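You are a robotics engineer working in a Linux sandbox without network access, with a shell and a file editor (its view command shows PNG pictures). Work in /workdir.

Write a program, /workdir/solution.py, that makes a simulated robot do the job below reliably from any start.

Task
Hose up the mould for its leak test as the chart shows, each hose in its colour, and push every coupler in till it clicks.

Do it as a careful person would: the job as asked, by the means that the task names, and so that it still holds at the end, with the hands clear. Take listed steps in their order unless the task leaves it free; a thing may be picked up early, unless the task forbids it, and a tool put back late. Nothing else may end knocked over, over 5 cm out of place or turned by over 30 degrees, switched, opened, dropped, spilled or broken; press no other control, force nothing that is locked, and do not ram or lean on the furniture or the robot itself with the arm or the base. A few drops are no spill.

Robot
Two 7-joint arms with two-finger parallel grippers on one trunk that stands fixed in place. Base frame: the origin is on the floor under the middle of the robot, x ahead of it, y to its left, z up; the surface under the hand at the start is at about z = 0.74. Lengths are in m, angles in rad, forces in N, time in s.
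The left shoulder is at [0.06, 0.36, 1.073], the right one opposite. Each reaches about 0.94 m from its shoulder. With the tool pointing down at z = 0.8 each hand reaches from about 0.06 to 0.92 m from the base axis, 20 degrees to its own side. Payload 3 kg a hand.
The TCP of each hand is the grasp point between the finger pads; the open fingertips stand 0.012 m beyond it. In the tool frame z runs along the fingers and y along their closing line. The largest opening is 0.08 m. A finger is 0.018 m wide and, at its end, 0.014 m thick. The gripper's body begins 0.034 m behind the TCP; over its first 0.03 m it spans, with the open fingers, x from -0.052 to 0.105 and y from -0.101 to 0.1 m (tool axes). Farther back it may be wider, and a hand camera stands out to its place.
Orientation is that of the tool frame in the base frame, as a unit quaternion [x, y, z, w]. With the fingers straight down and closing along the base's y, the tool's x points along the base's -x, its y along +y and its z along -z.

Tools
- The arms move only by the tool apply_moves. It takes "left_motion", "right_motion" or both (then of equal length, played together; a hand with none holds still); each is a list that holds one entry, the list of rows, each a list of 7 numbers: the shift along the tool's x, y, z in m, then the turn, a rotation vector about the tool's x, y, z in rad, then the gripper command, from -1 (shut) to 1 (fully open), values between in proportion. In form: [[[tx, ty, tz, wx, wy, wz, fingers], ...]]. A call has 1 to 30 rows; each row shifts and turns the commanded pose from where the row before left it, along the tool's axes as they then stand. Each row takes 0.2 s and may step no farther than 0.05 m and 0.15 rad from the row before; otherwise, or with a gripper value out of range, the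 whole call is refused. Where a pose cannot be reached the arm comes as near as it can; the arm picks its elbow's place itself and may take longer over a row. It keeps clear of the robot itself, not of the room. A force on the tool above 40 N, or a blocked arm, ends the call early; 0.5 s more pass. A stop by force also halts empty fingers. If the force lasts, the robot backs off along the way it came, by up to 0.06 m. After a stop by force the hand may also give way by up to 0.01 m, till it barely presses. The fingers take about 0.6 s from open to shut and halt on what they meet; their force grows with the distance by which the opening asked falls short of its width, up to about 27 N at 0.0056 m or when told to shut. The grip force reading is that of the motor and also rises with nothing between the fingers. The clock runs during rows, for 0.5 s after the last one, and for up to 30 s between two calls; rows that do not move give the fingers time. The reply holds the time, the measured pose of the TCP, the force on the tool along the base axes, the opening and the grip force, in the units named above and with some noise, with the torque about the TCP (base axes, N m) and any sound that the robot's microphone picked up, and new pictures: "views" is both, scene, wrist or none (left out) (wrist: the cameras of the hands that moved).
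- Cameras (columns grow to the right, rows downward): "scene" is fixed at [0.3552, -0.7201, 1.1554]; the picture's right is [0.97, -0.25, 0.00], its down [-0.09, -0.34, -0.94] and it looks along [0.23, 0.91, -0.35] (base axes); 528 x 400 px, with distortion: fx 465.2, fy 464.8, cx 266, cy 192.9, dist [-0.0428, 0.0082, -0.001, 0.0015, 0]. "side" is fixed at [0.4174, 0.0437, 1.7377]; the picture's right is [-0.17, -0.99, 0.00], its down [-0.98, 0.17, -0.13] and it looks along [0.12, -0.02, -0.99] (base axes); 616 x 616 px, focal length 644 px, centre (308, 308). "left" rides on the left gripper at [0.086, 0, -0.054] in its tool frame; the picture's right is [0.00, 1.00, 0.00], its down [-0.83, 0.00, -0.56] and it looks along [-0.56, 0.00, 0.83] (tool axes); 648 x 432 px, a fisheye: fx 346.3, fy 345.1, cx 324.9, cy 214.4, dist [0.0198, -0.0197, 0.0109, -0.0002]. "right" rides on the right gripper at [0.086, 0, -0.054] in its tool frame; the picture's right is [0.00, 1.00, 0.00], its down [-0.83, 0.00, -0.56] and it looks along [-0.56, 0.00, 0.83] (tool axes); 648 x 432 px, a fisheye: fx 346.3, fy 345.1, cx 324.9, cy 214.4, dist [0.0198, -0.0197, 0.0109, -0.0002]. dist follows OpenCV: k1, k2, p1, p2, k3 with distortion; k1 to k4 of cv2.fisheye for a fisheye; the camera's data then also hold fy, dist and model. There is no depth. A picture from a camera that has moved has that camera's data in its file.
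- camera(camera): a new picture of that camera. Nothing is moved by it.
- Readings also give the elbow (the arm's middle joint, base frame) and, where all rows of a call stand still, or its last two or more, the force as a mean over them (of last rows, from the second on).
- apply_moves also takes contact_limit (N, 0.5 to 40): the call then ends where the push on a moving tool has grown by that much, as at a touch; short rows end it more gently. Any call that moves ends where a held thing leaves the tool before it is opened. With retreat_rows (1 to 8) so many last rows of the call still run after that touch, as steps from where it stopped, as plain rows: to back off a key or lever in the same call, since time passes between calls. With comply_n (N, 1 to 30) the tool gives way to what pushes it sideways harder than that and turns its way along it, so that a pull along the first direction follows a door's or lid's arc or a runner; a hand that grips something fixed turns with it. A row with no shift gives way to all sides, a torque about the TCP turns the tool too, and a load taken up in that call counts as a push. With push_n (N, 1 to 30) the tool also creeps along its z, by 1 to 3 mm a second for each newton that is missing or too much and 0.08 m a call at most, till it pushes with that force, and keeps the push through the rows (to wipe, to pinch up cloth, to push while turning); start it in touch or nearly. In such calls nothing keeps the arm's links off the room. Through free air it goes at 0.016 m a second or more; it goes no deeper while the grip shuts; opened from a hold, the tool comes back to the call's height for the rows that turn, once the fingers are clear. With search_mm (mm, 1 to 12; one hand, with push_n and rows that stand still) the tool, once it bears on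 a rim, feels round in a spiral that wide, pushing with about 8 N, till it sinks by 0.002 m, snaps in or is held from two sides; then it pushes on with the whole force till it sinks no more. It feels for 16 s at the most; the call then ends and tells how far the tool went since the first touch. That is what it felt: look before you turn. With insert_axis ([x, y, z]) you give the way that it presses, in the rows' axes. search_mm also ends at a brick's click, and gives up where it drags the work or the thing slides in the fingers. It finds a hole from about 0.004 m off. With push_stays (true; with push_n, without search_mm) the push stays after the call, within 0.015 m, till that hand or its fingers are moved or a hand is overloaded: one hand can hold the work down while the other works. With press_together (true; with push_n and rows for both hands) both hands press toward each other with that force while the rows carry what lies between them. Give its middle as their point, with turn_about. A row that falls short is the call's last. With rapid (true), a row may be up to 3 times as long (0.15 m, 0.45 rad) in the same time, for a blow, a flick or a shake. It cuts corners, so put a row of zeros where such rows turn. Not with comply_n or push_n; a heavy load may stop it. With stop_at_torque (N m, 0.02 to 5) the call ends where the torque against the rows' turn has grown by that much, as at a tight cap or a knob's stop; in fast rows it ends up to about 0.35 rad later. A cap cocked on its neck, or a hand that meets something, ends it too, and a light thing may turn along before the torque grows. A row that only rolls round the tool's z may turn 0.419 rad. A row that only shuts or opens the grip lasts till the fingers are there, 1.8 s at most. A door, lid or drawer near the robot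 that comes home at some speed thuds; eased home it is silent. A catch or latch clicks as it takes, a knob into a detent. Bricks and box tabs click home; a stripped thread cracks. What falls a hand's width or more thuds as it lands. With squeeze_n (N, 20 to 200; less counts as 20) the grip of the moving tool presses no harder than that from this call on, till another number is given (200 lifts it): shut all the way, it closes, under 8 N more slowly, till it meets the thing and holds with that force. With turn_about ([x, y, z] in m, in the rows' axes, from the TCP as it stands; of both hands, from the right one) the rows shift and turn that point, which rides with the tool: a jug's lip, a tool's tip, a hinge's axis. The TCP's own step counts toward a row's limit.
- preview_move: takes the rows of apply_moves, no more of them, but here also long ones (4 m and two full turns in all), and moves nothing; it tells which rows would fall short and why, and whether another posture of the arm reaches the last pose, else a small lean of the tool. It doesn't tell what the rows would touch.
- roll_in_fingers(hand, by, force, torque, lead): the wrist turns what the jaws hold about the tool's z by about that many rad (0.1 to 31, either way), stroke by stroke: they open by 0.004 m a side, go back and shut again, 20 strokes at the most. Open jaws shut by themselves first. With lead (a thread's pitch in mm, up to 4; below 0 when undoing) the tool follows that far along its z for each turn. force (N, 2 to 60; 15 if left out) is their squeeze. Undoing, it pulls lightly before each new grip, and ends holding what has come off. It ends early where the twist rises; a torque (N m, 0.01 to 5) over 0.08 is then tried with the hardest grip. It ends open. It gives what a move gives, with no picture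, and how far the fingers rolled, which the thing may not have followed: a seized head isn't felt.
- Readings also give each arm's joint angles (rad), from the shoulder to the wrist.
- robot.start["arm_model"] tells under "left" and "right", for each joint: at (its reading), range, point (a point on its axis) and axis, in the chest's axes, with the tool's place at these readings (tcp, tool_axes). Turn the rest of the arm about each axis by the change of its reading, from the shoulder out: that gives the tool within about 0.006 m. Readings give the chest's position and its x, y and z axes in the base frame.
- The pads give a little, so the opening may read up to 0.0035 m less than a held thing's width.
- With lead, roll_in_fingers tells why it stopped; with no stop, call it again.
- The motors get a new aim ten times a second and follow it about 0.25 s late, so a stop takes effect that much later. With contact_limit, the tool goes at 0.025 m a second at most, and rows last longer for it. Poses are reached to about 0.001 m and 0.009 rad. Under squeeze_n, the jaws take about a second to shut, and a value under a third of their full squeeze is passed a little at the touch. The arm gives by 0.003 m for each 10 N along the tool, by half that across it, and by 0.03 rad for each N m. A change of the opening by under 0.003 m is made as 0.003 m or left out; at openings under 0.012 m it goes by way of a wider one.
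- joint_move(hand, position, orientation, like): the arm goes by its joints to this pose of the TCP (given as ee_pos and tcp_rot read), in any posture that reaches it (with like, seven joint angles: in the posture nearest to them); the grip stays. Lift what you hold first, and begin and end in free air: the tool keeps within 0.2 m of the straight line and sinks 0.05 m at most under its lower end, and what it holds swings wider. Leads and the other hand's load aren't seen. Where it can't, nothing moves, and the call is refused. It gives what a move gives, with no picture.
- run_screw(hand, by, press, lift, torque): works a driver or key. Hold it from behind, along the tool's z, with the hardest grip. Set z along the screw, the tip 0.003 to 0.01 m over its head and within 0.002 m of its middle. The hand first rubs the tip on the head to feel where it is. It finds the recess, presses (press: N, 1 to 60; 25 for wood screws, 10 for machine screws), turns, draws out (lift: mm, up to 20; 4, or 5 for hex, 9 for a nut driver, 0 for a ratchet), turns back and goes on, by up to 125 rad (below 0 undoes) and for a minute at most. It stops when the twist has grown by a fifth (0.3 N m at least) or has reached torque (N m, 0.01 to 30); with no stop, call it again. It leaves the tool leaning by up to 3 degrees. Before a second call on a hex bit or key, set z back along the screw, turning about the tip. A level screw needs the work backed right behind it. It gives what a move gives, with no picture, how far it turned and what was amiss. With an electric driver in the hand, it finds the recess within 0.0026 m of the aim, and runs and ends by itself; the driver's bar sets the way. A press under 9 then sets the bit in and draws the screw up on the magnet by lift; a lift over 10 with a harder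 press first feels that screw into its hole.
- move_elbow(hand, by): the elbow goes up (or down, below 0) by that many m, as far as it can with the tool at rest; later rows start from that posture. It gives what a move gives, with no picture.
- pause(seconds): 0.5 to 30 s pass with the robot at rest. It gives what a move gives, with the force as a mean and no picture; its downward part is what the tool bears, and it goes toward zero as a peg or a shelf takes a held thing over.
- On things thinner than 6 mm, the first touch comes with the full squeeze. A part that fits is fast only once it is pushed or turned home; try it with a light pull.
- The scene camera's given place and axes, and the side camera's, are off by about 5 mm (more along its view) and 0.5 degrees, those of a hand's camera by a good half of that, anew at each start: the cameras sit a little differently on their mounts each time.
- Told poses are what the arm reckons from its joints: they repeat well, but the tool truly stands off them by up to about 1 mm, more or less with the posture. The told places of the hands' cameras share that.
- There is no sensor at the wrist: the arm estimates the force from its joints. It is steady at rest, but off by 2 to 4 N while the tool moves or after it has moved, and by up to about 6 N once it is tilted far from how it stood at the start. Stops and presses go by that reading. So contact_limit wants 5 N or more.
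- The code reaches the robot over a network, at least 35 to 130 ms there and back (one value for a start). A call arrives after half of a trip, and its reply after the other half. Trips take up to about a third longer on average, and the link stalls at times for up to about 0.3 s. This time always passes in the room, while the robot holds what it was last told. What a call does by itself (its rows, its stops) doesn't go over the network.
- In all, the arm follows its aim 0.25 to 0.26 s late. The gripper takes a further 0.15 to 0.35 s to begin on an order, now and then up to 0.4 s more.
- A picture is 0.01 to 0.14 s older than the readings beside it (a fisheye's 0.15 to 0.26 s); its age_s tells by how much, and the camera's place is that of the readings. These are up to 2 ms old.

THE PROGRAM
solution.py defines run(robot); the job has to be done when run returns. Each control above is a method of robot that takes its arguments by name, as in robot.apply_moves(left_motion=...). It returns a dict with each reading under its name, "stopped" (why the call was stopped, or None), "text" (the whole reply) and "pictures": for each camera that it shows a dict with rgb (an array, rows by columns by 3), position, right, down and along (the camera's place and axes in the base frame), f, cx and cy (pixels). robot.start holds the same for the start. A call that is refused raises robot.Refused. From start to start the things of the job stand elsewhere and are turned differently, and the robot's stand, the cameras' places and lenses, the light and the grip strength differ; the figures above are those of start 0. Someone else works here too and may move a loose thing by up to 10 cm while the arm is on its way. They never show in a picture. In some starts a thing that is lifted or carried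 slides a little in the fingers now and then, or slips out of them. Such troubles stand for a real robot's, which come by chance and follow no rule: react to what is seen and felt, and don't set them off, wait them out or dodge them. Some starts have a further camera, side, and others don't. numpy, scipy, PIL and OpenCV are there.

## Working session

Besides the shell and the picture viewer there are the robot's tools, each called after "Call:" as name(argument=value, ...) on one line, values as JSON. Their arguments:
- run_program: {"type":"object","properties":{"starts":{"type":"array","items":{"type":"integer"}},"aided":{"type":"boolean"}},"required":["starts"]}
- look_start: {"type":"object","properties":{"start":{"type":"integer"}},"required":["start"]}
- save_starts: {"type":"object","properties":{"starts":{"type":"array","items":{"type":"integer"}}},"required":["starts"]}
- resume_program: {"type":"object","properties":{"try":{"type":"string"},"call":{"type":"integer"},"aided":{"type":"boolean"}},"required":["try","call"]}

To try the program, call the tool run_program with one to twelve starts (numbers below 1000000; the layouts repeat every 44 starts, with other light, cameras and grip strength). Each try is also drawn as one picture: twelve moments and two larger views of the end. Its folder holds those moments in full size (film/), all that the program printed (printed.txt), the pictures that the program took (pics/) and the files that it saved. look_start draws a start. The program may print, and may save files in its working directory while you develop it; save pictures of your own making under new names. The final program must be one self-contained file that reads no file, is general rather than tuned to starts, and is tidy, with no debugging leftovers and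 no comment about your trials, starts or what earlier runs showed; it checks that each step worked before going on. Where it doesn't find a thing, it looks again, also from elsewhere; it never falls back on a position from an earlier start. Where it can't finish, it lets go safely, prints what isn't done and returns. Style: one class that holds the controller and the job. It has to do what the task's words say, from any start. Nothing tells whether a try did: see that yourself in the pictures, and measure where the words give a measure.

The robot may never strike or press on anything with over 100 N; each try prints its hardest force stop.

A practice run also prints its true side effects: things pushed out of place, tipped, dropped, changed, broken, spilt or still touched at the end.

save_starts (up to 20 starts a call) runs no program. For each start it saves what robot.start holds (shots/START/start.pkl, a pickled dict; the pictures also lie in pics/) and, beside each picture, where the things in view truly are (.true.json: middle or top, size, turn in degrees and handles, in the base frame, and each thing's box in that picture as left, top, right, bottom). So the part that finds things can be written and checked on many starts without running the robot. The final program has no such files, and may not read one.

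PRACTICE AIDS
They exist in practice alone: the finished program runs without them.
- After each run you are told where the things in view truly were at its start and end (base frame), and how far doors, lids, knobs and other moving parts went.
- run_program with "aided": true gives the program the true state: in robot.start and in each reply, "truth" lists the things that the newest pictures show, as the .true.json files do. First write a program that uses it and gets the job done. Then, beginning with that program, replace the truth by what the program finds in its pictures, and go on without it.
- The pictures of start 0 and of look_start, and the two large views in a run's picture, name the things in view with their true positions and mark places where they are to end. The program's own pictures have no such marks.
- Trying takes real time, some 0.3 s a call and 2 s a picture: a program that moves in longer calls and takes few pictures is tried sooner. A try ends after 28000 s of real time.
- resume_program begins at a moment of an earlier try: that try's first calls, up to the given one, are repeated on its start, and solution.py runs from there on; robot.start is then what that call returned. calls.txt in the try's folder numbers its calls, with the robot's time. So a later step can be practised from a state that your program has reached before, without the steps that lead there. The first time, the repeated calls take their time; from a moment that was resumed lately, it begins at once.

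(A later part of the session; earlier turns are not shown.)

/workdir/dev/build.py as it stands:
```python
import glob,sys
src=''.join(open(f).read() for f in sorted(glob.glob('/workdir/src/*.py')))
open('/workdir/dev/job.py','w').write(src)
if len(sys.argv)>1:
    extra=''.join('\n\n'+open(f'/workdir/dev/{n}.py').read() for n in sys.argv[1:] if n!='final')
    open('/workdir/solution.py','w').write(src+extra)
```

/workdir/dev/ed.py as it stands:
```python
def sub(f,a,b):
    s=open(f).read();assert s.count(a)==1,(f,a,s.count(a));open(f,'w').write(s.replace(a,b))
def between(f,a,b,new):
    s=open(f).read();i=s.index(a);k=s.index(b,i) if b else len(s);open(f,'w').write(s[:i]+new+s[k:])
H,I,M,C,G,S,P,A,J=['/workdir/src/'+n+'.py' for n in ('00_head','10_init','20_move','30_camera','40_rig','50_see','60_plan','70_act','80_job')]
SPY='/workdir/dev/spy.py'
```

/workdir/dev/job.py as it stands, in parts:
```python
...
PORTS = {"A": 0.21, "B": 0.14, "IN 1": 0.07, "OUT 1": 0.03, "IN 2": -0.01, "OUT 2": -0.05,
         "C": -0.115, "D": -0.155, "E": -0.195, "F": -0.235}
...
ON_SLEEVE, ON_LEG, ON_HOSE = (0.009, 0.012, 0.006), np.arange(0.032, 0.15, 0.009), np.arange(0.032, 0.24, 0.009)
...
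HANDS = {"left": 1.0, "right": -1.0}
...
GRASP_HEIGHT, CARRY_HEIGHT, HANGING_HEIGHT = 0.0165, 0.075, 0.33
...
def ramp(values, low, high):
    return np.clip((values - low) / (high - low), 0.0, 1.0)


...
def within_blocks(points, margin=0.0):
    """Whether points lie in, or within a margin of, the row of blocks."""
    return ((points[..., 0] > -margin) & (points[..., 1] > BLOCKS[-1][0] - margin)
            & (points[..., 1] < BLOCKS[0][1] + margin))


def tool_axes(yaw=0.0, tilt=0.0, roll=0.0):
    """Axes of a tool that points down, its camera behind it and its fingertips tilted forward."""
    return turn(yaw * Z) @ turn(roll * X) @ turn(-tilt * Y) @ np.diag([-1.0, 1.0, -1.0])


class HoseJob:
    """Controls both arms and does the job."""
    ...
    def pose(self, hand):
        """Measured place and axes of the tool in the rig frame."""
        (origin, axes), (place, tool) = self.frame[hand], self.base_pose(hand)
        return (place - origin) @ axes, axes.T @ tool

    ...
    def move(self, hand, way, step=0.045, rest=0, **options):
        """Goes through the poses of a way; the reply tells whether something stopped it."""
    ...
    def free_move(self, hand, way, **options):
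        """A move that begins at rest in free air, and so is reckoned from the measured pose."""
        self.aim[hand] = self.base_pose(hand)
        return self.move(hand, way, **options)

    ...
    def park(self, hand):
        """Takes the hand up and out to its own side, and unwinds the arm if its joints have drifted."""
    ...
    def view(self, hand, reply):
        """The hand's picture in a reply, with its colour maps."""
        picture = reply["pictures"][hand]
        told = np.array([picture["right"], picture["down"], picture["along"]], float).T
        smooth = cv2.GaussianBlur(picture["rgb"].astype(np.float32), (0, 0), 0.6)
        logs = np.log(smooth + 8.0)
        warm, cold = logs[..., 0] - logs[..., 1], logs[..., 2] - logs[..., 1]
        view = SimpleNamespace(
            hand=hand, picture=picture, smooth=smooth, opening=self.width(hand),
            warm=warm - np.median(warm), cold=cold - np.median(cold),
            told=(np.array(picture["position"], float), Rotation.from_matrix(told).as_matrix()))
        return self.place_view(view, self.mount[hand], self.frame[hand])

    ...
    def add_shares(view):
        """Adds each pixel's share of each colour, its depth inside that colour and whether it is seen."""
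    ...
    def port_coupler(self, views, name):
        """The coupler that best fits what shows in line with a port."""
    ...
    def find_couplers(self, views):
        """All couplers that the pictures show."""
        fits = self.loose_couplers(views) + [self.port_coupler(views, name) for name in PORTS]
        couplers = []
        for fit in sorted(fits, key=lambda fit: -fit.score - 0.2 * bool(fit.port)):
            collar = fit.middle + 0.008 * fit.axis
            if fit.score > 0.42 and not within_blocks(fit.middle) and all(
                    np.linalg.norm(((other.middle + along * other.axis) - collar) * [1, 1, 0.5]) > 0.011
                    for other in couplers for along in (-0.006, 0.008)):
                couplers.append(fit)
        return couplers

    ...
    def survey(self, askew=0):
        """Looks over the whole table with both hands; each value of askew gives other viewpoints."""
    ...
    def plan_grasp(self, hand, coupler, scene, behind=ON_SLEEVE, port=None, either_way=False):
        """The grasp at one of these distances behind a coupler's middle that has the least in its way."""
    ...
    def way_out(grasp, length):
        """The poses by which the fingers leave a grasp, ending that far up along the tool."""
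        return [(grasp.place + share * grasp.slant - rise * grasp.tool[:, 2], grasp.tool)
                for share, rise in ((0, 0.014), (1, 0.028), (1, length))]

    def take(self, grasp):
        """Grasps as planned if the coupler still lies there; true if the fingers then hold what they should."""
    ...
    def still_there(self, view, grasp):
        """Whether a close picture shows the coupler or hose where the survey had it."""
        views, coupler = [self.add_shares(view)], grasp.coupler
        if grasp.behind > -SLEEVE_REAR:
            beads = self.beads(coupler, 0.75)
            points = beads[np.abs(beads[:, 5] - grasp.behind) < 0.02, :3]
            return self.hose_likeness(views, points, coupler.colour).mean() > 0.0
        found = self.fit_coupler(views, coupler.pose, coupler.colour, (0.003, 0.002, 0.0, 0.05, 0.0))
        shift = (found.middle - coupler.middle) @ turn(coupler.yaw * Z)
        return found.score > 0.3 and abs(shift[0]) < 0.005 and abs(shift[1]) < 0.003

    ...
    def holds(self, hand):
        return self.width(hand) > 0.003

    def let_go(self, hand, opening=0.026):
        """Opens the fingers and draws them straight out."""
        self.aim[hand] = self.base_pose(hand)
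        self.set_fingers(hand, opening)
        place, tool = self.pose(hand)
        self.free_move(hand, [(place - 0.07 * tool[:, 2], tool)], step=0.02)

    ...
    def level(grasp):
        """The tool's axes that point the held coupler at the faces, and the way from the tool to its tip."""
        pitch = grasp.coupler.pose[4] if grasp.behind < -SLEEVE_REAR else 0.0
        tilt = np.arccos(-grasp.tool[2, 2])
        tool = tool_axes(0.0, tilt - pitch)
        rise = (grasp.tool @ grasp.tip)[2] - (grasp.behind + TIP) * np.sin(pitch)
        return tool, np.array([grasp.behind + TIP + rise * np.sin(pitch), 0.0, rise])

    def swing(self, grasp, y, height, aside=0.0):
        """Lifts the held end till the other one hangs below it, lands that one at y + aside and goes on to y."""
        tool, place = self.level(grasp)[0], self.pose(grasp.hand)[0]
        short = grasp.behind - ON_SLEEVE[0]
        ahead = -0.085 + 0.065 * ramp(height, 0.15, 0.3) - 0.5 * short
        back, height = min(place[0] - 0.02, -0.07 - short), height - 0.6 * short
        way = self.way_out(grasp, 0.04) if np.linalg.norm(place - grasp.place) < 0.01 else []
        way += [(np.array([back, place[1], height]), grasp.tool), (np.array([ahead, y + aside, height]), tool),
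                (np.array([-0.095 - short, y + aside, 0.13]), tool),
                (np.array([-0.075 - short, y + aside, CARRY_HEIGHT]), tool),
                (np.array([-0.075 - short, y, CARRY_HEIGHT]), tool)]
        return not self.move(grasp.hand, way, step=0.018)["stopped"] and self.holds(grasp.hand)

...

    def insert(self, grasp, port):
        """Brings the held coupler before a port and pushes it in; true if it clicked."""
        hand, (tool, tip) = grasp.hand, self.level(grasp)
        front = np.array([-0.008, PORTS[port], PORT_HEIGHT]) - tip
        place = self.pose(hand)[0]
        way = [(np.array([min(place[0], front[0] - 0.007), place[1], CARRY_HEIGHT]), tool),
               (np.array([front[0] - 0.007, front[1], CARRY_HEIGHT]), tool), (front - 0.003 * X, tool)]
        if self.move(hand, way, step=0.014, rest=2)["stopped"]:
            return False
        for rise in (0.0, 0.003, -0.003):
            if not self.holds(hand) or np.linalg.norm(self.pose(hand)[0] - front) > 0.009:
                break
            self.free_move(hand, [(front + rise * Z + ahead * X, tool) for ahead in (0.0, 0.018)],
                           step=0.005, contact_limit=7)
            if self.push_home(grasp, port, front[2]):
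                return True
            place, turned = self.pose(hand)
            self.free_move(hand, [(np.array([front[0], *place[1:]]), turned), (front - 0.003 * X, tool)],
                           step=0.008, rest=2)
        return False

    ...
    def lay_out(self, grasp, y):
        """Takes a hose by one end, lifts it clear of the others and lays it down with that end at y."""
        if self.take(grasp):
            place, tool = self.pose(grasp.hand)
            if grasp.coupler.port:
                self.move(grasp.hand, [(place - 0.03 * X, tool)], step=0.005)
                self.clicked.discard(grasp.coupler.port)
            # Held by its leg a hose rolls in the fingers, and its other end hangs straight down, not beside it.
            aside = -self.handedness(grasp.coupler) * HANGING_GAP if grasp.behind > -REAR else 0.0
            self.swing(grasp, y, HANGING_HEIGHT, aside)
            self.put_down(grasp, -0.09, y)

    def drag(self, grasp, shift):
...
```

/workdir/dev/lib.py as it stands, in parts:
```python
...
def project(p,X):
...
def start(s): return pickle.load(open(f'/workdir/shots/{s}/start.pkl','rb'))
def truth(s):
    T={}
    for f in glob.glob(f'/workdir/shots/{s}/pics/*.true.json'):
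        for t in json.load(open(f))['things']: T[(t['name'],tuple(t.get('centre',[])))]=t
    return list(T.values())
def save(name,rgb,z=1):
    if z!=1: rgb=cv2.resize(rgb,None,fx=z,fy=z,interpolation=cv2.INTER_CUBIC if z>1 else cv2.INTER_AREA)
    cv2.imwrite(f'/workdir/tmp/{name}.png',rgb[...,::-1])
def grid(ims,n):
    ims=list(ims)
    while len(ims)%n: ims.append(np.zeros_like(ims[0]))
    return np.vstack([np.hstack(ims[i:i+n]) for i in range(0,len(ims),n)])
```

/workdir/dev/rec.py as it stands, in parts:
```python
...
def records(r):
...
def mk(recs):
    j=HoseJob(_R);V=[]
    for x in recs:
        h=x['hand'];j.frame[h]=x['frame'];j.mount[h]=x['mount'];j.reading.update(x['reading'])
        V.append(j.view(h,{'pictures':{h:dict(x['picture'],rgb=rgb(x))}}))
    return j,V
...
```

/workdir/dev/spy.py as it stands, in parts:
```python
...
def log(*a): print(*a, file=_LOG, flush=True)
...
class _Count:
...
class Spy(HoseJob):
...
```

Call:
resume_program(try="020_start42", call=154, aided=true)

```text
start 42: the program ran to its end; ended at 434 s after 15 calls; force stops 0; side effects: lt black is still touched; picture: runs/021_start42/film.png
truly, at the start (base frame, m): blue hose middle [0.575, -0.158, 0.744]; blue coupler middle [0.666, -0.093, 0.748], turned -65.0 degrees; blue coupler middle [0.684, -0.131, 0.748], turned -65.0 degrees; blue hose middle [0.51, -0.028, 0.744]; blue coupler middle [0.607, 0.027, 0.748], turned -71.0 degrees; blue coupler middle [0.621, -0.012, 0.748], turned -71.0 degrees; red hose middle [0.548, 0.094, 0.744]; red coupler middle [0.656, 0.123, 0.748], turned -86.0 degrees; red coupler middle [0.659, 0.081, 0.748], turned -86.0 degrees; red hose middle [0.563, -0.261, 0.744]; red coupler middle [0.667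, -0.221, 0.748], turned -81.0 degrees; red coupler middle [0.676, -0.272, 0.748], turned -84.0 degrees; black hose middle [0.503, -0.232, 0.75]; black coupler middle [0.562, -0.312, 0.749], turned -156.0 degrees; black coupler middle [0.527, -0.329, 0.749], turned -154.0 degrees; locating ring middle [0.525, 0.28, 0.745], turned -90.0 degrees
truly, at the end (base frame, m): blue hose middle [0.541, -0.071, 0.744]; blue coupler middle [0.652, -0.045, 0.748], turned -87.0 degrees; blue coupler middle [0.649, -0.096, 0.748], turned -90.0 degrees; blue hose middle [0.541, 0.052, 0.744]; blue coupler middle [0.649, 0.076, 0.748], turned -90.0 degrees; blue coupler middle [0.652, 0.027, 0.748], turned -93.0 degrees; red hose middle [0.544, 0.177, 0.744]; red coupler middle [0.654, 0.208, 0.748], turned -85.0 degrees; red coupler middle [0.651, 0.15, 0.748], turned -91.0 degrees; red hose middle [0.542, -0.17, 0.744]; red coupler middle [0.652, -0.136, 0.748], turned -83.0 degrees; red coupler middle [0.651, -0.196, 0.748], turned -90.0 degrees; black hose middle [0.558, -0.253, 0.749]; black coupler middle [0.639, -0.303, 0.749], turned -130.0 degrees; black coupler middle [0.652, -0.268, 0.749], turned -92.0 degrees; sprue bush middle [0.598, 0.445, 0.759], turned -90.0 degrees
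A up [ -46. -225.  300.] [([-96, -223, 242], 0, 0), ([-61, -227, 113], -1, 25), ([15, -228, 288], 34, 86)]
A mid [-145. -224.  130.] [([-186, -222, 86], 0, 0), ([-102, -227, 14], 4, 68), ([-84, -227, 118], 15, 85)]
A carry [-125. -224.   75.] [([-161, -223, 37], 0, 0), ([-63, -229, 8], 83, 90), ([-64, -228, 63], 7, 86)]
A side [-125. -166.   75.] [([-160, -176, 36], 0, 0), ([-67, -219, 8], 68, 90), ([-64, -168, 64], 79, 88)]
A down [-148. -165.   17.] [([-183, -186, 7], 0, 0), ([-85, -190, 8], 98, 90), ([-87, -164, 9], 91, 92)]
B up [ -46. -225.  300.] [([-97, -222, 242], 0, 0), ([-62, -222, 113], -2, 24), ([15, -228, 289], 22, 86)]
B mid [-146. -225.  130.] [([-187, -222, 86], 0, 0), ([-103, -226, 14], 3, 68), ([-84, -228, 118], 9, 86)]
B carry [-125. -225.   76.] [([-161, -223, 38], 0, 0), ([-64, -228, 8], 85, 90), ([-64, -228, 64], 13, 86)]
B low [-149. -226.   23.] [([-186, -224, 16], 0, 0), ([-91, -229, 8], -96, 90), ([-89, -228, 28], -144, 107)]
B side [-149. -165.   20.] [([-186, -167, 8], 0, 0), ([-94, -183, 11], 71, 102), ([-88, -161, 11], 95, 91)]
C up [ -45. -205.  300.] [([-96, -203, 241], 0, 0), ([-62, -205, 112], -1, 24), ([16, -208, 288], 31, 85)]
C mid [-146. -205.  130.] [([-186, -203, 86], 0, 0), ([-102, -207, 14], 3, 68), ([-84, -208, 118], 12, 85)]
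C carry [-125. -205.   75.] [([-161, -204, 38], 0, 0), ([-64, -209, 8], 85, 90), ([-64, -208, 63], 17, 85)]
C low [-149. -203.   24.] [([-186, -203, 17], 0, 0), ([-91, -214, 8], -97, 90), ([-88, -202, 23], 135, 100)]
C side [-150. -165.   21.] [([-182, -153, 9], 0, 0), ([-101, -203, 9], -130, 92), ([-88, -168, 9], -92, 84)]
```

View /workdir/runs/021_start42/m.png

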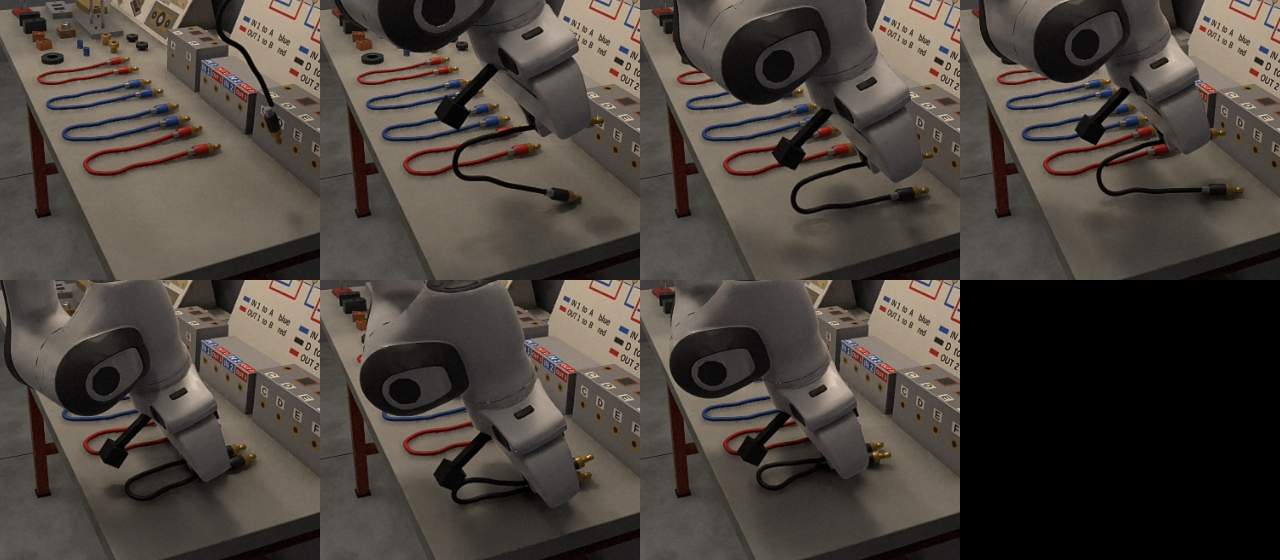

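```bash
cd /workdir/dev && cat > x4.py <<'E'
def run(robot):
    job = HoseJob(robot); h = 'right'; O = np.array([.74, -.1, .74])
    job.frame = dict.fromkeys(HANDS, (O, np.eye(3))); job.opening[h] = 0.0; T = tool_axes(0, .35); ims = []
    def go(name, *P, step=.018, pic=False):
        r = job.move(h, [(np.array(p[:3]), tool_axes(p[3] if len(p) > 3 else 0, .35)) for p in P], step=step, views='scene' if name else 'none')
        if not name: return
        C = [t for t in r['truth'] if t['name'].startswith('black')]
        print(name, np.round(job.pose(h)[0] * 1e3), [(np.round((t['centre'] - O) * 1e3).astype(int).tolist(), round(t.get('yaw', 0)), round(t.get('tilt', 0))) for t in C])
    y = -.165; s = .05; x = -.099 - s
    for name, a, W in (('D', -.06, [(x, y - .06, .075), (x, y, .017)]), ('E', -.06, [(x, y - .06, .075), (x, y, .075), (x, y, .017)]),
                       ('F', -.06, [(x - .02, y - .06, .075), (x, y, .017)]), ('G', -.06, [(x - .02, y - .06, .075), (x - .02, y, .075), (x, y, .017)]),
                       ('H', -.05, [(x - .02, y - .05, .075), (x - .01, y + .02, .06), (x, y, .017)]),
                       ('I', -.05, [(x - .01, y - .05, .075), (x, y - .015, .06, .3), (x, y - .015, .017, .3)])):
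        go('', [-.17, y, .30], [-.045, y + a, .30], [-.095 - s, y + a, .13])
        for w in W: go(name, w, step=.012)
E
python3 build.py x4
```

```text
(no output)
```

Call:
resume_program(try="020_start42", call=154, aided=true)

```text
start 42: the program ran to its end; ended at 471 s after 28 calls; force stops 0; side effects: lt black is still touched; picture: runs/022_start42/film.png
truly, at the start (base frame, m): blue hose middle [0.575, -0.158, 0.744]; blue coupler middle [0.666, -0.093, 0.748], turned -65.0 degrees; blue coupler middle [0.684, -0.131, 0.748], turned -65.0 degrees; blue hose middle [0.51, -0.028, 0.744]; blue coupler middle [0.607, 0.027, 0.748], turned -71.0 degrees; blue coupler middle [0.621, -0.012, 0.748], turned -71.0 degrees; red hose middle [0.548, 0.094, 0.744]; red coupler middle [0.656, 0.123, 0.748], turned -86.0 degrees; red coupler middle [0.659, 0.081, 0.748], turned -86.0 degrees; red hose middle [0.563, -0.261, 0.744]; red coupler middle [0.667, -0.221, 0.748], turned -81.0 degrees; red coupler middle [0.676, -0.272, 0.748], turned -84.0 degrees; black hose middle [0.503, -0.232, 0.75]; black coupler middle [0.562, -0.312, 0.749], turned -156.0 degrees; black coupler middle [0.527, -0.329, 0.749], turned -154.0 degrees; locating ring middle [0.525, 0.28, 0.745], turned -90.0 degrees
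truly, at the end (base frame, m): blue hose middle [0.541, -0.071, 0.744]; blue coupler middle [0.652, -0.045, 0.748], turned -87.0 degrees; blue coupler middle [0.649, -0.096, 0.748], turned -90.0 degrees; blue hose middle [0.541, 0.052, 0.744]; blue coupler middle [0.649, 0.076, 0.748], turned -90.0 degrees; blue coupler middle [0.652, 0.027, 0.748], turned -93.0 degrees; red hose middle [0.544, 0.177, 0.744]; red coupler middle [0.654, 0.208, 0.748], turned -85.0 degrees; red coupler middle [0.651, 0.15, 0.748], turned -91.0 degrees; red hose middle [0.542, -0.17, 0.744]; red coupler middle [0.652, -0.136, 0.748], turned -83.0 degrees; red coupler middle [0.651, -0.196, 0.748], turned -90.0 degrees; black hose middle [0.565, -0.311, 0.747]; black coupler middle [0.663, -0.294, 0.748], turned 111.0 degrees; black coupler middle [0.651, -0.26, 0.748], turned 108.0 degrees; sprue bush middle [0.598, 0.445, 0.759], turned -90.0 degrees
D [-149. -224.   74.] [([-185, -222, 37], 0, 0), ([-87, -226, 8], 85, 90), ([-88, -227, 62], 5, 85)]
D [-148. -164.   16.] [([-185, -190, 7], 0, 0), ([-87, -213, 8], 91, 90), ([-87, -164, 9], 90, 94)]
E [-149. -224.   75.] [([-184, -222, 38], 0, 0), ([-87, -225, 8], 85, 90), ([-87, -227, 63], 5, 85)]
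E [-148. -165.   75.] [([-184, -176, 36], 0, 0), ([-90, -216, 8], 70, 90), ([-87, -168, 63], 78, 87)]
E [-148. -164.   16.] [([-185, -185, 7], 0, 0), ([-88, -201, 8], 92, 90), ([-87, -163, 9], 91, 94)]
F [-168. -224.   75.] [([-204, -222, 38], 0, 0), ([-106, -224, 8], 85, 90), ([-107, -227, 62], 1, 85)]
F [-148. -164.   16.] [([-184, -189, 7], 0, 0), ([-88, -214, 8], 89, 90), ([-86, -164, 9], 91, 94)]
G [-169. -225.   75.] [([-203, -222, 37], 0, 0), ([-105, -225, 8], 85, 90), ([-107, -227, 63], 5, 85)]
G [-169. -165.   75.] [([-204, -175, 36], 0, 0), ([-110, -215, 8], 70, 90), ([-107, -167, 63], 76, 87)]
G [-148. -164.   18.] [([-185, -187, 7], 0, 0), ([-87, -209, 8], 90, 90), ([-87, -164, 9], 91, 92)]
H [-168. -214.   76.] [([-203, -212, 38], 0, 0), ([-105, -214, 8], 86, 90), ([-107, -217, 64], 10, 85)]
H [-159. -144.   61.] [([-195, -162, 28], 0, 0), ([-102, -208, 8], 72, 90), ([-97, -146, 50], 84, 88)]
H [-148. -164.   17.] [([-184, -185, 7], 0, 0), ([-88, -200, 8], 94, 90), ([-87, -163, 9], 91, 92)]
I [-158. -214.   76.] [([-193, -211, 38], 0, 0), ([-96, -214, 8], 84, 90), ([-96, -216, 63], -3, 85)]
I [-148. -179.   61.] [([-182, -198, 28], 0, 0), ([-82, -209, 8], 87, 90), ([-88, -163, 50], 92, 87)]
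I [-148. -179.   18.] [([-175, -211, 7], 0, 0), ([-77, -194, 8], 111, 90), ([-89, -160, 8], 108, 90)]
```

```bash
cd /workdir/dev && python3 - <<'E'
from ed import *
between(A,'    def swing(','    def insert(','''    def swing(self, grasp, y, height):
        """Lifts the held end till the other one hangs below it, and lays that one down again beside y."""
        tool, place = self.level(grasp)[0], self.pose(grasp.hand)[0]
        short = grasp.behind - ON_SLEEVE[0]
        ahead = -0.085 + 0.065 * ramp(height, 0.15, 0.3) - 0.5 * short
        back, height = min(place[0] - 0.02, -0.07 - short), height - 0.6 * short
        way = self.way_out(grasp, 0.04) if np.linalg.norm(place - grasp.place) < 0.01 else []
        way += [(np.array([back, place[1], height]), grasp.tool), (np.array([ahead, y, height]), tool),
                (np.array([-0.095 - short, y, 0.13]), tool), (np.array([-0.075 - short, y, CARRY_HEIGHT]), tool)]
        return not self.move(grasp.hand, way, step=0.018)["stopped"] and self.holds(grasp.hand)

    def put_down(self, grasp, x, y, aside=0.0):
        """Sets the held end on the table, its coupler's middle at x and y, from that far aside, and lets go."""
        hand, (tool, _), x = grasp.hand, self.level(grasp), x - grasp.behind
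        if self.holds(hand):
            place = self.pose(hand)[0]
            self.free_move(hand, [(np.array([min(place[0], -0.055), place[1], max(place[2], CARRY_HEIGHT)]), tool),
                                  (np.array([x, y + aside, CARRY_HEIGHT]), tool)], step=0.018)
            self.move(hand, [(np.array([x, y, GRASP_HEIGHT + 0.0005]), tool)], step=0.01, contact_limit=10)
        self.let_go(hand)

''')
sub(A,'''            self.swing(grasp, y, HANGING_HEIGHT, aside)
            self.put_down(grasp, -0.09, y)
''','''            self.swing(grasp, y + aside, HANGING_HEIGHT)
            self.put_down(grasp, -0.09, y, aside)
''')
E
python3 build.py spy; cat > t_port.py <<'E'
from rec import *
import re,sys,collections
out=collections.defaultdict(list)
for d in sorted(glob.glob('/workdir/runs/020_*'))+glob.glob('/workdir/runs/016_start7')+glob.glob('/workdir/runs/018_start2[15]'):
    R=records(d);filled={};cur=set();port=None
    for l in open(d+'/log.txt'):
        if l.startswith('SURVEY'): filled[int(l.split()[1])]=set(cur)
        if l.startswith('ACT') and ' plug ' in l: port=re.search(r'slant-?\d+ (.*)',l).group(1).strip()
        if 'snap' in l and 'push_home' in l: cur.add(port)
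    cyc=sorted(filled)
    for c in [cyc[0]]+cyc[len(cyc)//3::3]:
        j,V=mk([x for x in R if x['tag']=='survey' and x['cycle']==c]);V=[j.add_shares(v) for v in V]
        for n in PORTS:
            f=j.port_coupler(V,n);out[(n in filled[c],'black' if n in 'DE' else 'other',f.colour)].append((round(f.score,2),round(f.middle[0]*1e3),d[-10:],c,n))
for k,v in sorted(out.items()):
    v.sort();print(k,len(v),v[:4] if k[0] else v[-4:],'median',v[len(v)//2][0], (min(a[1] for a in v),max(a[1] for a in v)))
E
time python3 t_port.py
```

```text
(False, 'black', 'black') 8 [(np.float64(0.13), -10, '20_start10', 1, 'E'), (np.float64(0.13), -10, '20_start18', 6, 'E'), (np.float64(0.14), -11, '20_start19', 6, 'D'), (np.float64(0.15), -10, '020_start8', 5, 'E')] median 0.13 (-11, -10)
(False, 'black', 'red') 31 [(np.float64(0.14), -10, '20_start42', 8, 'D'), (np.float64(0.15), -10, '18_start25', 1, 'E'), (np.float64(0.15), -10, '20_start23', 8, 'E'), (np.float64(0.15), -10, '20_start42', 8, 'E')] median 0.13 (-12, -10)
(False, 'other', 'black') 117 [(np.float64(0.15), -10, '20_start42', 14, 'A'), (np.float64(0.15), -10, '20_start42', 14, 'IN 1'), (np.float64(0.15), -10, '20_start42', 17, 'IN 1'), (np.float64(0.17), -11, '020_start8', 1, 'C')] median 0.13 (-12, -9)
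(False, 'other', 'blue') 1 [(np.float64(0.14), -10, '20_start27', 5, 'A')] median 0.14 (-10, -10)
(False, 'other', 'red') 211 [(np.float64(0.15), -10, '20_start18', 12, 'IN 1'), (np.float64(0.16), -11, '020_start8', 8, 'C'), (np.float64(0.16), -11, '20_start19', 6, 'A'), (np.float64(0.16), -11, '20_start19', 9, 'A')] median 0.13 (-12, -10)
(True, 'black', 'black') 81 [(np.float64(0.39), -11, '20_start10', 17, 'E'), (np.float64(0.41), -12, '20_start10', 11, 'E'), (np.float64(0.42), -12, '20_start23', 14, 'E'), (np.float64(0.44), -12, '016_start7', 14, 'E')] median 0.56 (-13, -10)
(True, 'other', 'blue') 75 [(np.float64(0.52), -10, '20_start23', 20, 'IN 1'), (np.float64(0.53), -12, '20_start23', 20, 'IN 2'), (np.float64(0.59), -10, '020_start8', 11, 'C'), (np.float64(0.6), -10, '020_start8', 11, 'IN 2')] median 0.67 (-12, -9)
(True, 'other', 'red') 76 [(np.float64(0.51), -12, '020_start8', 11, 'F'), (np.float64(0.55), -11, '20_start10', 20, 'F'), (np.float64(0.56), -10, '20_start10', 14, 'F'), (np.float64(0.6), -11, '20_start10', 8, 'F')] median 0.71 (-12, -10)
real	1m5.004s
user	1m2.247s
sys	0m0.515s
```

```bash
cd /workdir/dev && grep -h "there " ../runs/01[3-8]_*/log.txt ../runs/020_*/log.txt | python3 -c "
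import sys,re,numpy as np
A=[];
for l in sys.stdin:
    v=[float(x) for x in re.findall(r'-?\d+\.\d*',l)];A.append(v)
    if 'False' in l or abs(v[0])>3 or abs(v[1])>2.2 or v[3]<.4: print(l.strip())
A=np.array(A);print(len(A),np.percentile(A,[1,50,99],axis=0))"; grep -c "" /dev/null; grep -h -B3 -A4 "STOP:" ../runs/020_start15/log.txt | cut -c1-220 | head -30
```

```text
there True [3.2 0.2 0. ] 0.57
there True [3.1 0.3 0. ] 0.53
there True [ 4.2 -0.2 -0. ] 0.56
there True [ 3.2 -0.2  0. ] 0.55
there True [3.2 0.2 0. ] 0.53
there True [ 4.6  0.7 -0. ] 0.57
there True [ 3.1  1.  -0. ] 0.56
there True [ 3.1 -0.9  0. ] 0.56
there True [-1.3 -2.5 -0. ] 0.37
there True [ 4.1 -1.6  0. ] 0.55
there True [ 3.5  0.1 -0. ] 0.55
there True [ 3.7 -0.9  0.1] 0.52
there True [ 4.4  0.2 -0. ] 0.56
there True [ 4.  -0.8 -0. ] 0.55
there True [ 3.1 -0.8  0. ] 0.55
there True [ 3.8 -0.2 -0. ] 0.55
there False [ 5.2 -1.1  0. ] 0.55
there False [ 5.3 -1.4  0. ] 0.55
there True [ 3.3 -0.2  0. ] 0.55
there True [ 3.5 -0.   0. ] 0.49
there True [3.1 1.1 0. ] 0.57
437 [[-1.6    -1.7     0.      0.4636]
 [ 0.9    -0.2     0.      0.56  ]
 [ 4.164   1.064   0.1     0.67  ]]
0
  there True [ 2.3 -0.8 -0. ] 0.55
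    111 t=286 take r [ -78.5 -214.2   16.6] F [1.7 1.1 0.8] w30.3   
    112 t=287 take r [ -78.6 -214.1   16.4] F [1.5 1.1 0.6] w14.5   
    113 t=288 swing r [ -93.5 -214.8   76.1] F [2.1 0.9 0.3] w0.0 STOP:stopped in row 5 (right hand): the held thing left the tool; the commanded pose is now the measured one  
  FAILED swing
    114 t=289 let_go r [ -93.6 -214.8   76.2] F [ 0.9  0.9 -0.2] w26.0   
    115 t=291 let_go r [-117.3 -215.1  141. ] F [ 2.1  0.4 -0.7] w26.0   
SURVEY 6 call 126 t=313 10 bla(-72,-256,8 y3 p0 s0.86)~bla(-76,-207,8 y6 p0 s0.85)m0.40 | red(-91,-95,8 y-1 p-1 s0.90)~red(-89,-35,8 y7 p-1 s0.89)m0.64 | blu(-88,4,8 y-0 p-1 s0.82)~blu(-85,57,8 y4 p-1 s0.83)m0.56 | blu(-
--
  there True [1.4 0.1 0. ] 0.55
    253 t=628 take l [-100.1  166.1   16.9] F [0.  0.9 0.1] w21.3   
    254 t=629 take l [-100.1  166.1   17. ] F [0.2 0.4 1.2] w14.6   
    255 t=632 swing l [-119.   166.3  131.4] F [-0.  -0.1 -0.7] w0.0 STOP:stopped in row 8 (left hand): the held thing left the tool; the commanded pose is now the measured one  
  FAILED swing
    256 t=633 let_go l [-118.8  166.3  131.5] F [ 0.3  0.7 -0.2] w26.0   
    257 t=634 let_go l [-143.1  168.2  196.3] F [-1.3  1.  -0.7] w26.0   
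SURVEY 13 call 268 t=658 10 F=OUT 2[-10 -10 s0.74 0.70 m0.55] | E=D[-11 -11 s0.57 0.59 m0.13] | C=IN 2[-10 -9 s0.73 0.69 m0.50] | blu(-94,127,8 y-7 p-1 s0.82)~blu(-87,175,8 y-3 p0 s0.84)m0.58 | red(-90,251,8 y-1 p-1 s0.8
--
  there True [ 2.1 -0.4 -0. ] 0.55
    270 t=670 take l [-95.8 176.6  16.2] F [ 0.2 -0.1  0.5] w30.3   
    271 t=671 take l [-95.8 176.6  16.2] F [-0.  -0.1  0.5] w14.6   
    272 t=672 swing l [-110.2  176.9   67.4] F [0.2 0.4 0.1] w0.0 STOP:stopped in row 4 (left hand): the held thing left the tool; the commanded pose is now the measured one  
  FAILED swing
    273 t=674 let_go l [-110.1  176.7   67.7] F [ 0.3  0.1 -0.1] w26.0   
    274 t=675 let_go l [-134.8  178.5  133.2] F [0.6 0.3 0.8] w26.0   
SURVEY 14 call 285 t=698 10 F=OUT 2[-10 -10 s0.73 0.65 m0.51] | E=D[-11 -11 s0.59 0.62 m0.09] | C=IN 2[-10 -10 s0.72 0.68 m0.45] | blu(-94,127,8 y-5 p-1 s0.83)~blu(-89,177,8 y-2 p0 s0.84)m0.57 | red(-90,251,8 y-1 p-0 s0.
```

```bash
cd /workdir/dev && python3 - <<'E'
from ed import *
sub(S,'''        for fit in sorted(fits, key=lambda fit: -fit.score - 0.2 * bool(fit.port)):
            collar = fit.middle + 0.008 * fit.axis
            if fit.score > 0.42 and not within_blocks(fit.middle) and all(''','''        for fit in sorted(fits, key=lambda fit: -fit.score - 0.2 * bool(fit.port)):
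            collar = fit.middle + 0.008 * fit.axis
            if fit.score > (0.3 if fit.port else 0.42) and not within_blocks(fit.middle) and all(''')
sub(A,'abs(shift[0]) < 0.005','abs(shift[0]) < 0.007')
E
cat > mkres.py <<'E'
import sys,glob
from rec import *
def prelude(run):
    R=records(glob.glob('/workdir/runs/'+run)[0]);out='def resumed(robot):\n    job = Spy(_Count(robot))\n'
    for h in HANDS:
        x=[r for r in R if r['hand']==h and r['tag']=='survey'][0]
        out+=f'    job.frame[{h!r}] = np.array({x["frame"][0].tolist()}), np.array({x["frame"][1].tolist()}); job.mount[{h!r}] = np.array({x["mount"].tolist()})\n'
    open('/workdir/dev/res.py','w').write(out+'    return job\n')
prelude(sys.argv[1])
E
python3 mkres.py 020_start8; grep SURVEY ../runs/020_start8/log.txt | cut -c1-60 | sed -n '4,7p'; cat > x5.py <<'E'
def run(robot):
    job = resumed(robot); scene = job.survey(); end = [c for c in scene if c.port][0]
    grasp = job.plan_grasp('right', end, scene); job.take(grasp); place, tool = job.pose('right'); job.tag = 'pull'
    for d in (.002, .004, .006, .008, .011, .015, .02, .03):
        if job.move('right', [(place - d * X, tool)], step=.005, rest=2)['stopped']: break
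    job.put_down(grasp, -.09, -.165); job.park('right')
E
python3 build.py spy res x5
```

```text
SURVEY 4 call 89 t=225 10 bla(-120,-255,8 y-19 p0 s0.82)~bla
SURVEY 5 call 111 t=278 10 bla(-29,-218,8 y-13 p-0 s0.76)~bl
SURVEY 6 call 132 t=327 10 E=D[-11 -11 s0.61 0.64 m0.28] | r
SURVEY 7 call 155 t=383 10 red@F(-11,-235,42 y0 p0 s0.69)~re
```

Call:
resume_program(try="020_start8", call=111)

```text
start 8: the program ran to its end; ended at 335 s after 26 calls; force stops 0; side effects: none; picture: runs/023_start8/film.png
truly, at the start (base frame, m): blue hose middle [0.584, 0.038, 0.75]; blue coupler middle [0.693, 0.063, 0.748], turned -88.0 degrees; blue coupler middle [0.693, 0.032, 0.749], turned -81.0 degrees; blue hose middle [0.616, 0.178, 0.744]; blue coupler middle [0.726, 0.195, 0.748], turned -92.0 degrees; blue coupler middle [0.725, 0.153, 0.748], turned -92.0 degrees; red hose middle [0.518, 0.242, 0.744]; red coupler middle [0.627, 0.263, 0.748], turned -90.0 degrees; red coupler middle [0.627, 0.221, 0.748], turned -90.0 degrees; red hose middle [0.615, 0.005, 0.748]; red coupler middle [0.707, -0.052, 0.748], turned 64.0 degrees; red coupler middle [0.684, -0.074, 0.75], turned 33.0 degrees; black hose middle [0.585, -0.153, 0.744]; black coupler middle [0.684, -0.166, 0.748], turned -110.0 degrees; black coupler middle [0.67, -0.205, 0.748], turned -109.0 degrees; locating ring middle [0.575, 0.43, 0.745], turned -90.0 degrees
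truly, at the end (base frame, m): blue hose middle [0.597, 0.081, 0.744]; blue coupler middle [0.709, 0.089, 0.748], turned -96.0 degrees; blue coupler middle [0.701, 0.054, 0.748], turned -91.0 degrees; blue hose middle [0.616, 0.178, 0.744]; blue coupler middle [0.726, 0.195, 0.748], turned -92.0 degrees; blue coupler middle [0.725, 0.153, 0.748], turned -92.0 degrees; red hose middle [0.593, 0.336, 0.744]; red coupler middle [0.7, 0.362, 0.748], turned -89.0 degrees; red coupler middle [0.704, 0.308, 0.748], turned -94.0 degrees; red hose middle [0.599, -0.026, 0.747]; red coupler middle [0.706, -0.047, 0.749], turned 89.0 degrees; red coupler middle [0.708, -0.012, 0.749], turned 87.0 degrees; black hose middle [0.602, -0.133, 0.744]; black coupler middle [0.7, -0.113, 0.748], turned -91.0 degrees; black coupler middle [0.699, -0.156, 0.748], turned -92.0 degrees; guide bush middle [0.72, 0.43, 0.753], turned -90.0 degrees
```

```bash
cd /workdir/dev && cut -c1-200 ../runs/023_start8/log.txt
```

```text
SURVEY 1 call 10 t=300 10 bla(-28,-218,8 y-13 p0 s0.76)~bla@D(-12,-155,42 y0 p0 s0.62)m0.32 | red(-83,-97,10 y-1 p0 s0.89)~red(-81,-62,10 y-3 p0 s0.89)m0.63 | blu(-87,4,9 y-1 p-1 s0.81)~blu(-80,39,8 y
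  plan cost 0.00 r bla@D(-12,-155,42 y0 p0 s0.62) b9 at[ -20.6 -155.    49. ] yaw-0 tilt20 open30 slant0 
    11 t=310 take r [ -46.2 -154.6  119. ] F [ 0.7  0.8 -0.8] w30.0   
  there True [-0.5 -0.1  0. ] 0.46
    12 t=314 take r [ -21.  -155.9   49.2] F [-0.2  1.3 -0.4] w30.0   
    13 t=315 take r [ -20.7 -156.5   49.3] F [-1.1 -1.   0.1] w14.4   
    14 t=316 pull r [ -20.7 -156.6   49.2] F [ 5.4  2.3 -0.5] w14.4   
    15 t=318 pull r [ -21.9 -156.5   48.9] F [ 9.2  3.8 -0.8] w14.4   
    16 t=319 pull r [ -24.  -156.5   49.2] F [ 9.2  3.6 -0.7] w14.4   
    17 t=320 pull r [ -28.  -156.5   49. ] F [ 2.3  2.1 -0.8] w14.4   
    18 t=321 pull r [ -32.1 -156.6   49.2] F [ 0.   3.2 -0.9] w14.4  pop 
    19 t=323 pull r [ -35.8 -157.5   49. ] F [ 0.3  1.1 -0.3] w14.4   
    20 t=324 pull r [ -41.  -157.    49.5] F [ 0.3  0.5 -1.6] w14.4   
    21 t=325 pull r [ -50.3 -157.4   49.9] F [0.5 1.3 0. ] w14.4   
    22 t=327 put_down r [ -99.3 -164.4   74.8] F [ 1.4  0.6 -1.1] w14.4   
    23 t=330 put_down r [ -99.1 -164.    17.1] F [ 0.6  1.  -0.3] w14.4   
    24 t=331 let_go r [ -99.1 -164.2   16.9] F [ 0.7  1.1 -0.5] w25.4   
    25 t=332 let_go r [-123.4 -164.3   81.9] F [ 1.2  1.6 -1.1] w25.4   
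```

```bash
cd /workdir/dev && cat > moved.py <<'E'
from lib import *
import re,sys
for d in sorted(sum([glob.glob('/workdir/runs/'+a) for a in sys.argv[1:]],[])):
    try: L=open(d+'/log.txt').read().split('\n')
    except: continue
    s=int(d.split('start')[-1])%44
    rig=[l for l in L if l.startswith('RIG')]
    if not rig: continue
    o=np.array([float(x) for x in re.search(r'\[(.*?)\]',rig[-1]).group(1).split()])
    prev=np.array([t['centre'][:2] for t in truth(s) if 'coupler' in t['name']])*1e3-o[:2];act=None
    for l in L:
        if l.startswith('ACT'): act=np.array([int(x) for x in re.search(r'\((-?\d+),(-?\d+)',l).groups()])
        if l.startswith('SURVEY'):
            now=np.array([[int(a),int(b)] for a,b in re.findall(r'\((-?\d+),(-?\d+),\d+ y',l)]).reshape(-1,2)
            if len(now):
                gone=[p.round().astype(int).tolist() for p in prev if np.linalg.norm(now-p,axis=1).min()>12 and (act is None or abs(act[1]-p[1])>130) and p[0]<-16]
                if gone: print(d[-11:],l.split()[1],'act',act,'gone',gone)
            prev=now;act=None
E
python3 moved.py '01[3-8]_*' '020_*'
```

```text
/014_start2 3 act [-77 -28] gone [[-74, 110]]
/014_start2 15 act [-122  -28] gone [[-108, 179]]
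/014_start2 16 act [-129  147] gone [[-91, 1]]
/014_start2 17 act [-112   31] gone [[-90, 176]]
/014_start2 18 act [-119  145] gone [[-92, 5]]
/014_start2 19 act [-110   37] gone [[-88, 177]]
/014_start2 20 act [-112  153] gone [[-90, 4]]
/014_start2 21 act [-115   41] gone [[-89, 175]]
/014_start2 22 act [-80 -30] gone [[-137, 119]]
/014_start2 49 act None gone [[-26, 264]]
/014_start5 19 act None gone [[-141, -86]]
/014_start5 32 act [ -10 -115] gone [[-91, 46]]
/014_start5 36 act [ -10 -115] gone [[-78, 40]]
016_start13 4 act [-89 110] gone [[-64, -30]]
016_start13 5 act [-67   1] gone [[-102, 156]]
/016_start2 5 act [-105  183] gone [[-73, -23], [-64, -9]]
/016_start2 8 act [-77  10] gone [[-91, 174]]
/016_start2 9 act [-81  24] gone [[-133, 173]]
/016_start2 15 act [-137  -11] gone [[-170, 145]]
/016_start2 16 act [-105    5] gone [[-155, 167]]
/016_start2 18 act [-147    2] gone [[-184, 166]]
/016_start2 24 act [-123   65] gone [[-163, 230], [-84, 253]]
/016_start4 4 act [-77 149] gone [[-295, -91]]
/016_start4 6 act [-231 -101] gone [[-96, 80]]
/016_start7 17 act [-102   25] gone [[-87, 176]]
/016_start9 5 act [-89 -98] gone [[-77, 72]]
/016_start9 8 act [ -90 -166] gone [[-77, 72]]
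/016_start9 11 act [-98 -95] gone [[-77, 71]]
/018_start2 3 act [-139  106] gone [[-79, -27]]
018_start23 9 act [-84 -61] gone [[-88, -217]]
018_start23 30 act [-71 157] gone [[-102, 353]]
/018_start8 4 act [-97 -58] gone [[-89, 76]]
020_start18 4 act [-43 -34] gone [[-97, 132]]
020_start19 3 act [-221  149] gone [[-80, 295]]
020_start23 5 act [-127 -162] gone [[-87, -31]]
020_start23 11 act None gone [[-129, -41]]
```

```bash
cd /workdir/dev && python3 - <<'E'
from lib import *
O=pickle.load(open('origins.pkl','rb'));ims=[]
for s in range(44):
    st=start(s);p=st['pictures']['scene'];o=np.array(O[s],float).ravel()
    o=np.array([o[0],o[1],.74])
    v,u=np.meshgrid(np.linspace(.33,.06,90),np.linspace(.27,-.27,180),indexing='ij')
    P=o+np.stack([.06+v*np.sin(.45),u,v*np.cos(.45)],-1)
    uv=project(p,P).astype(np.float32);im=cv2.remap(p['rgb'],uv[...,0],uv[...,1],cv2.INTER_CUBIC)
    im=np.uint8(np.clip(im*(230/np.percentile(im,95)),0,255));cv2.putText(im,str(s),(2,14),0,.5,(0,160,0),2);ims.append(im)
save('a',grid(ims,7))
E
```

```text
(no output)
```

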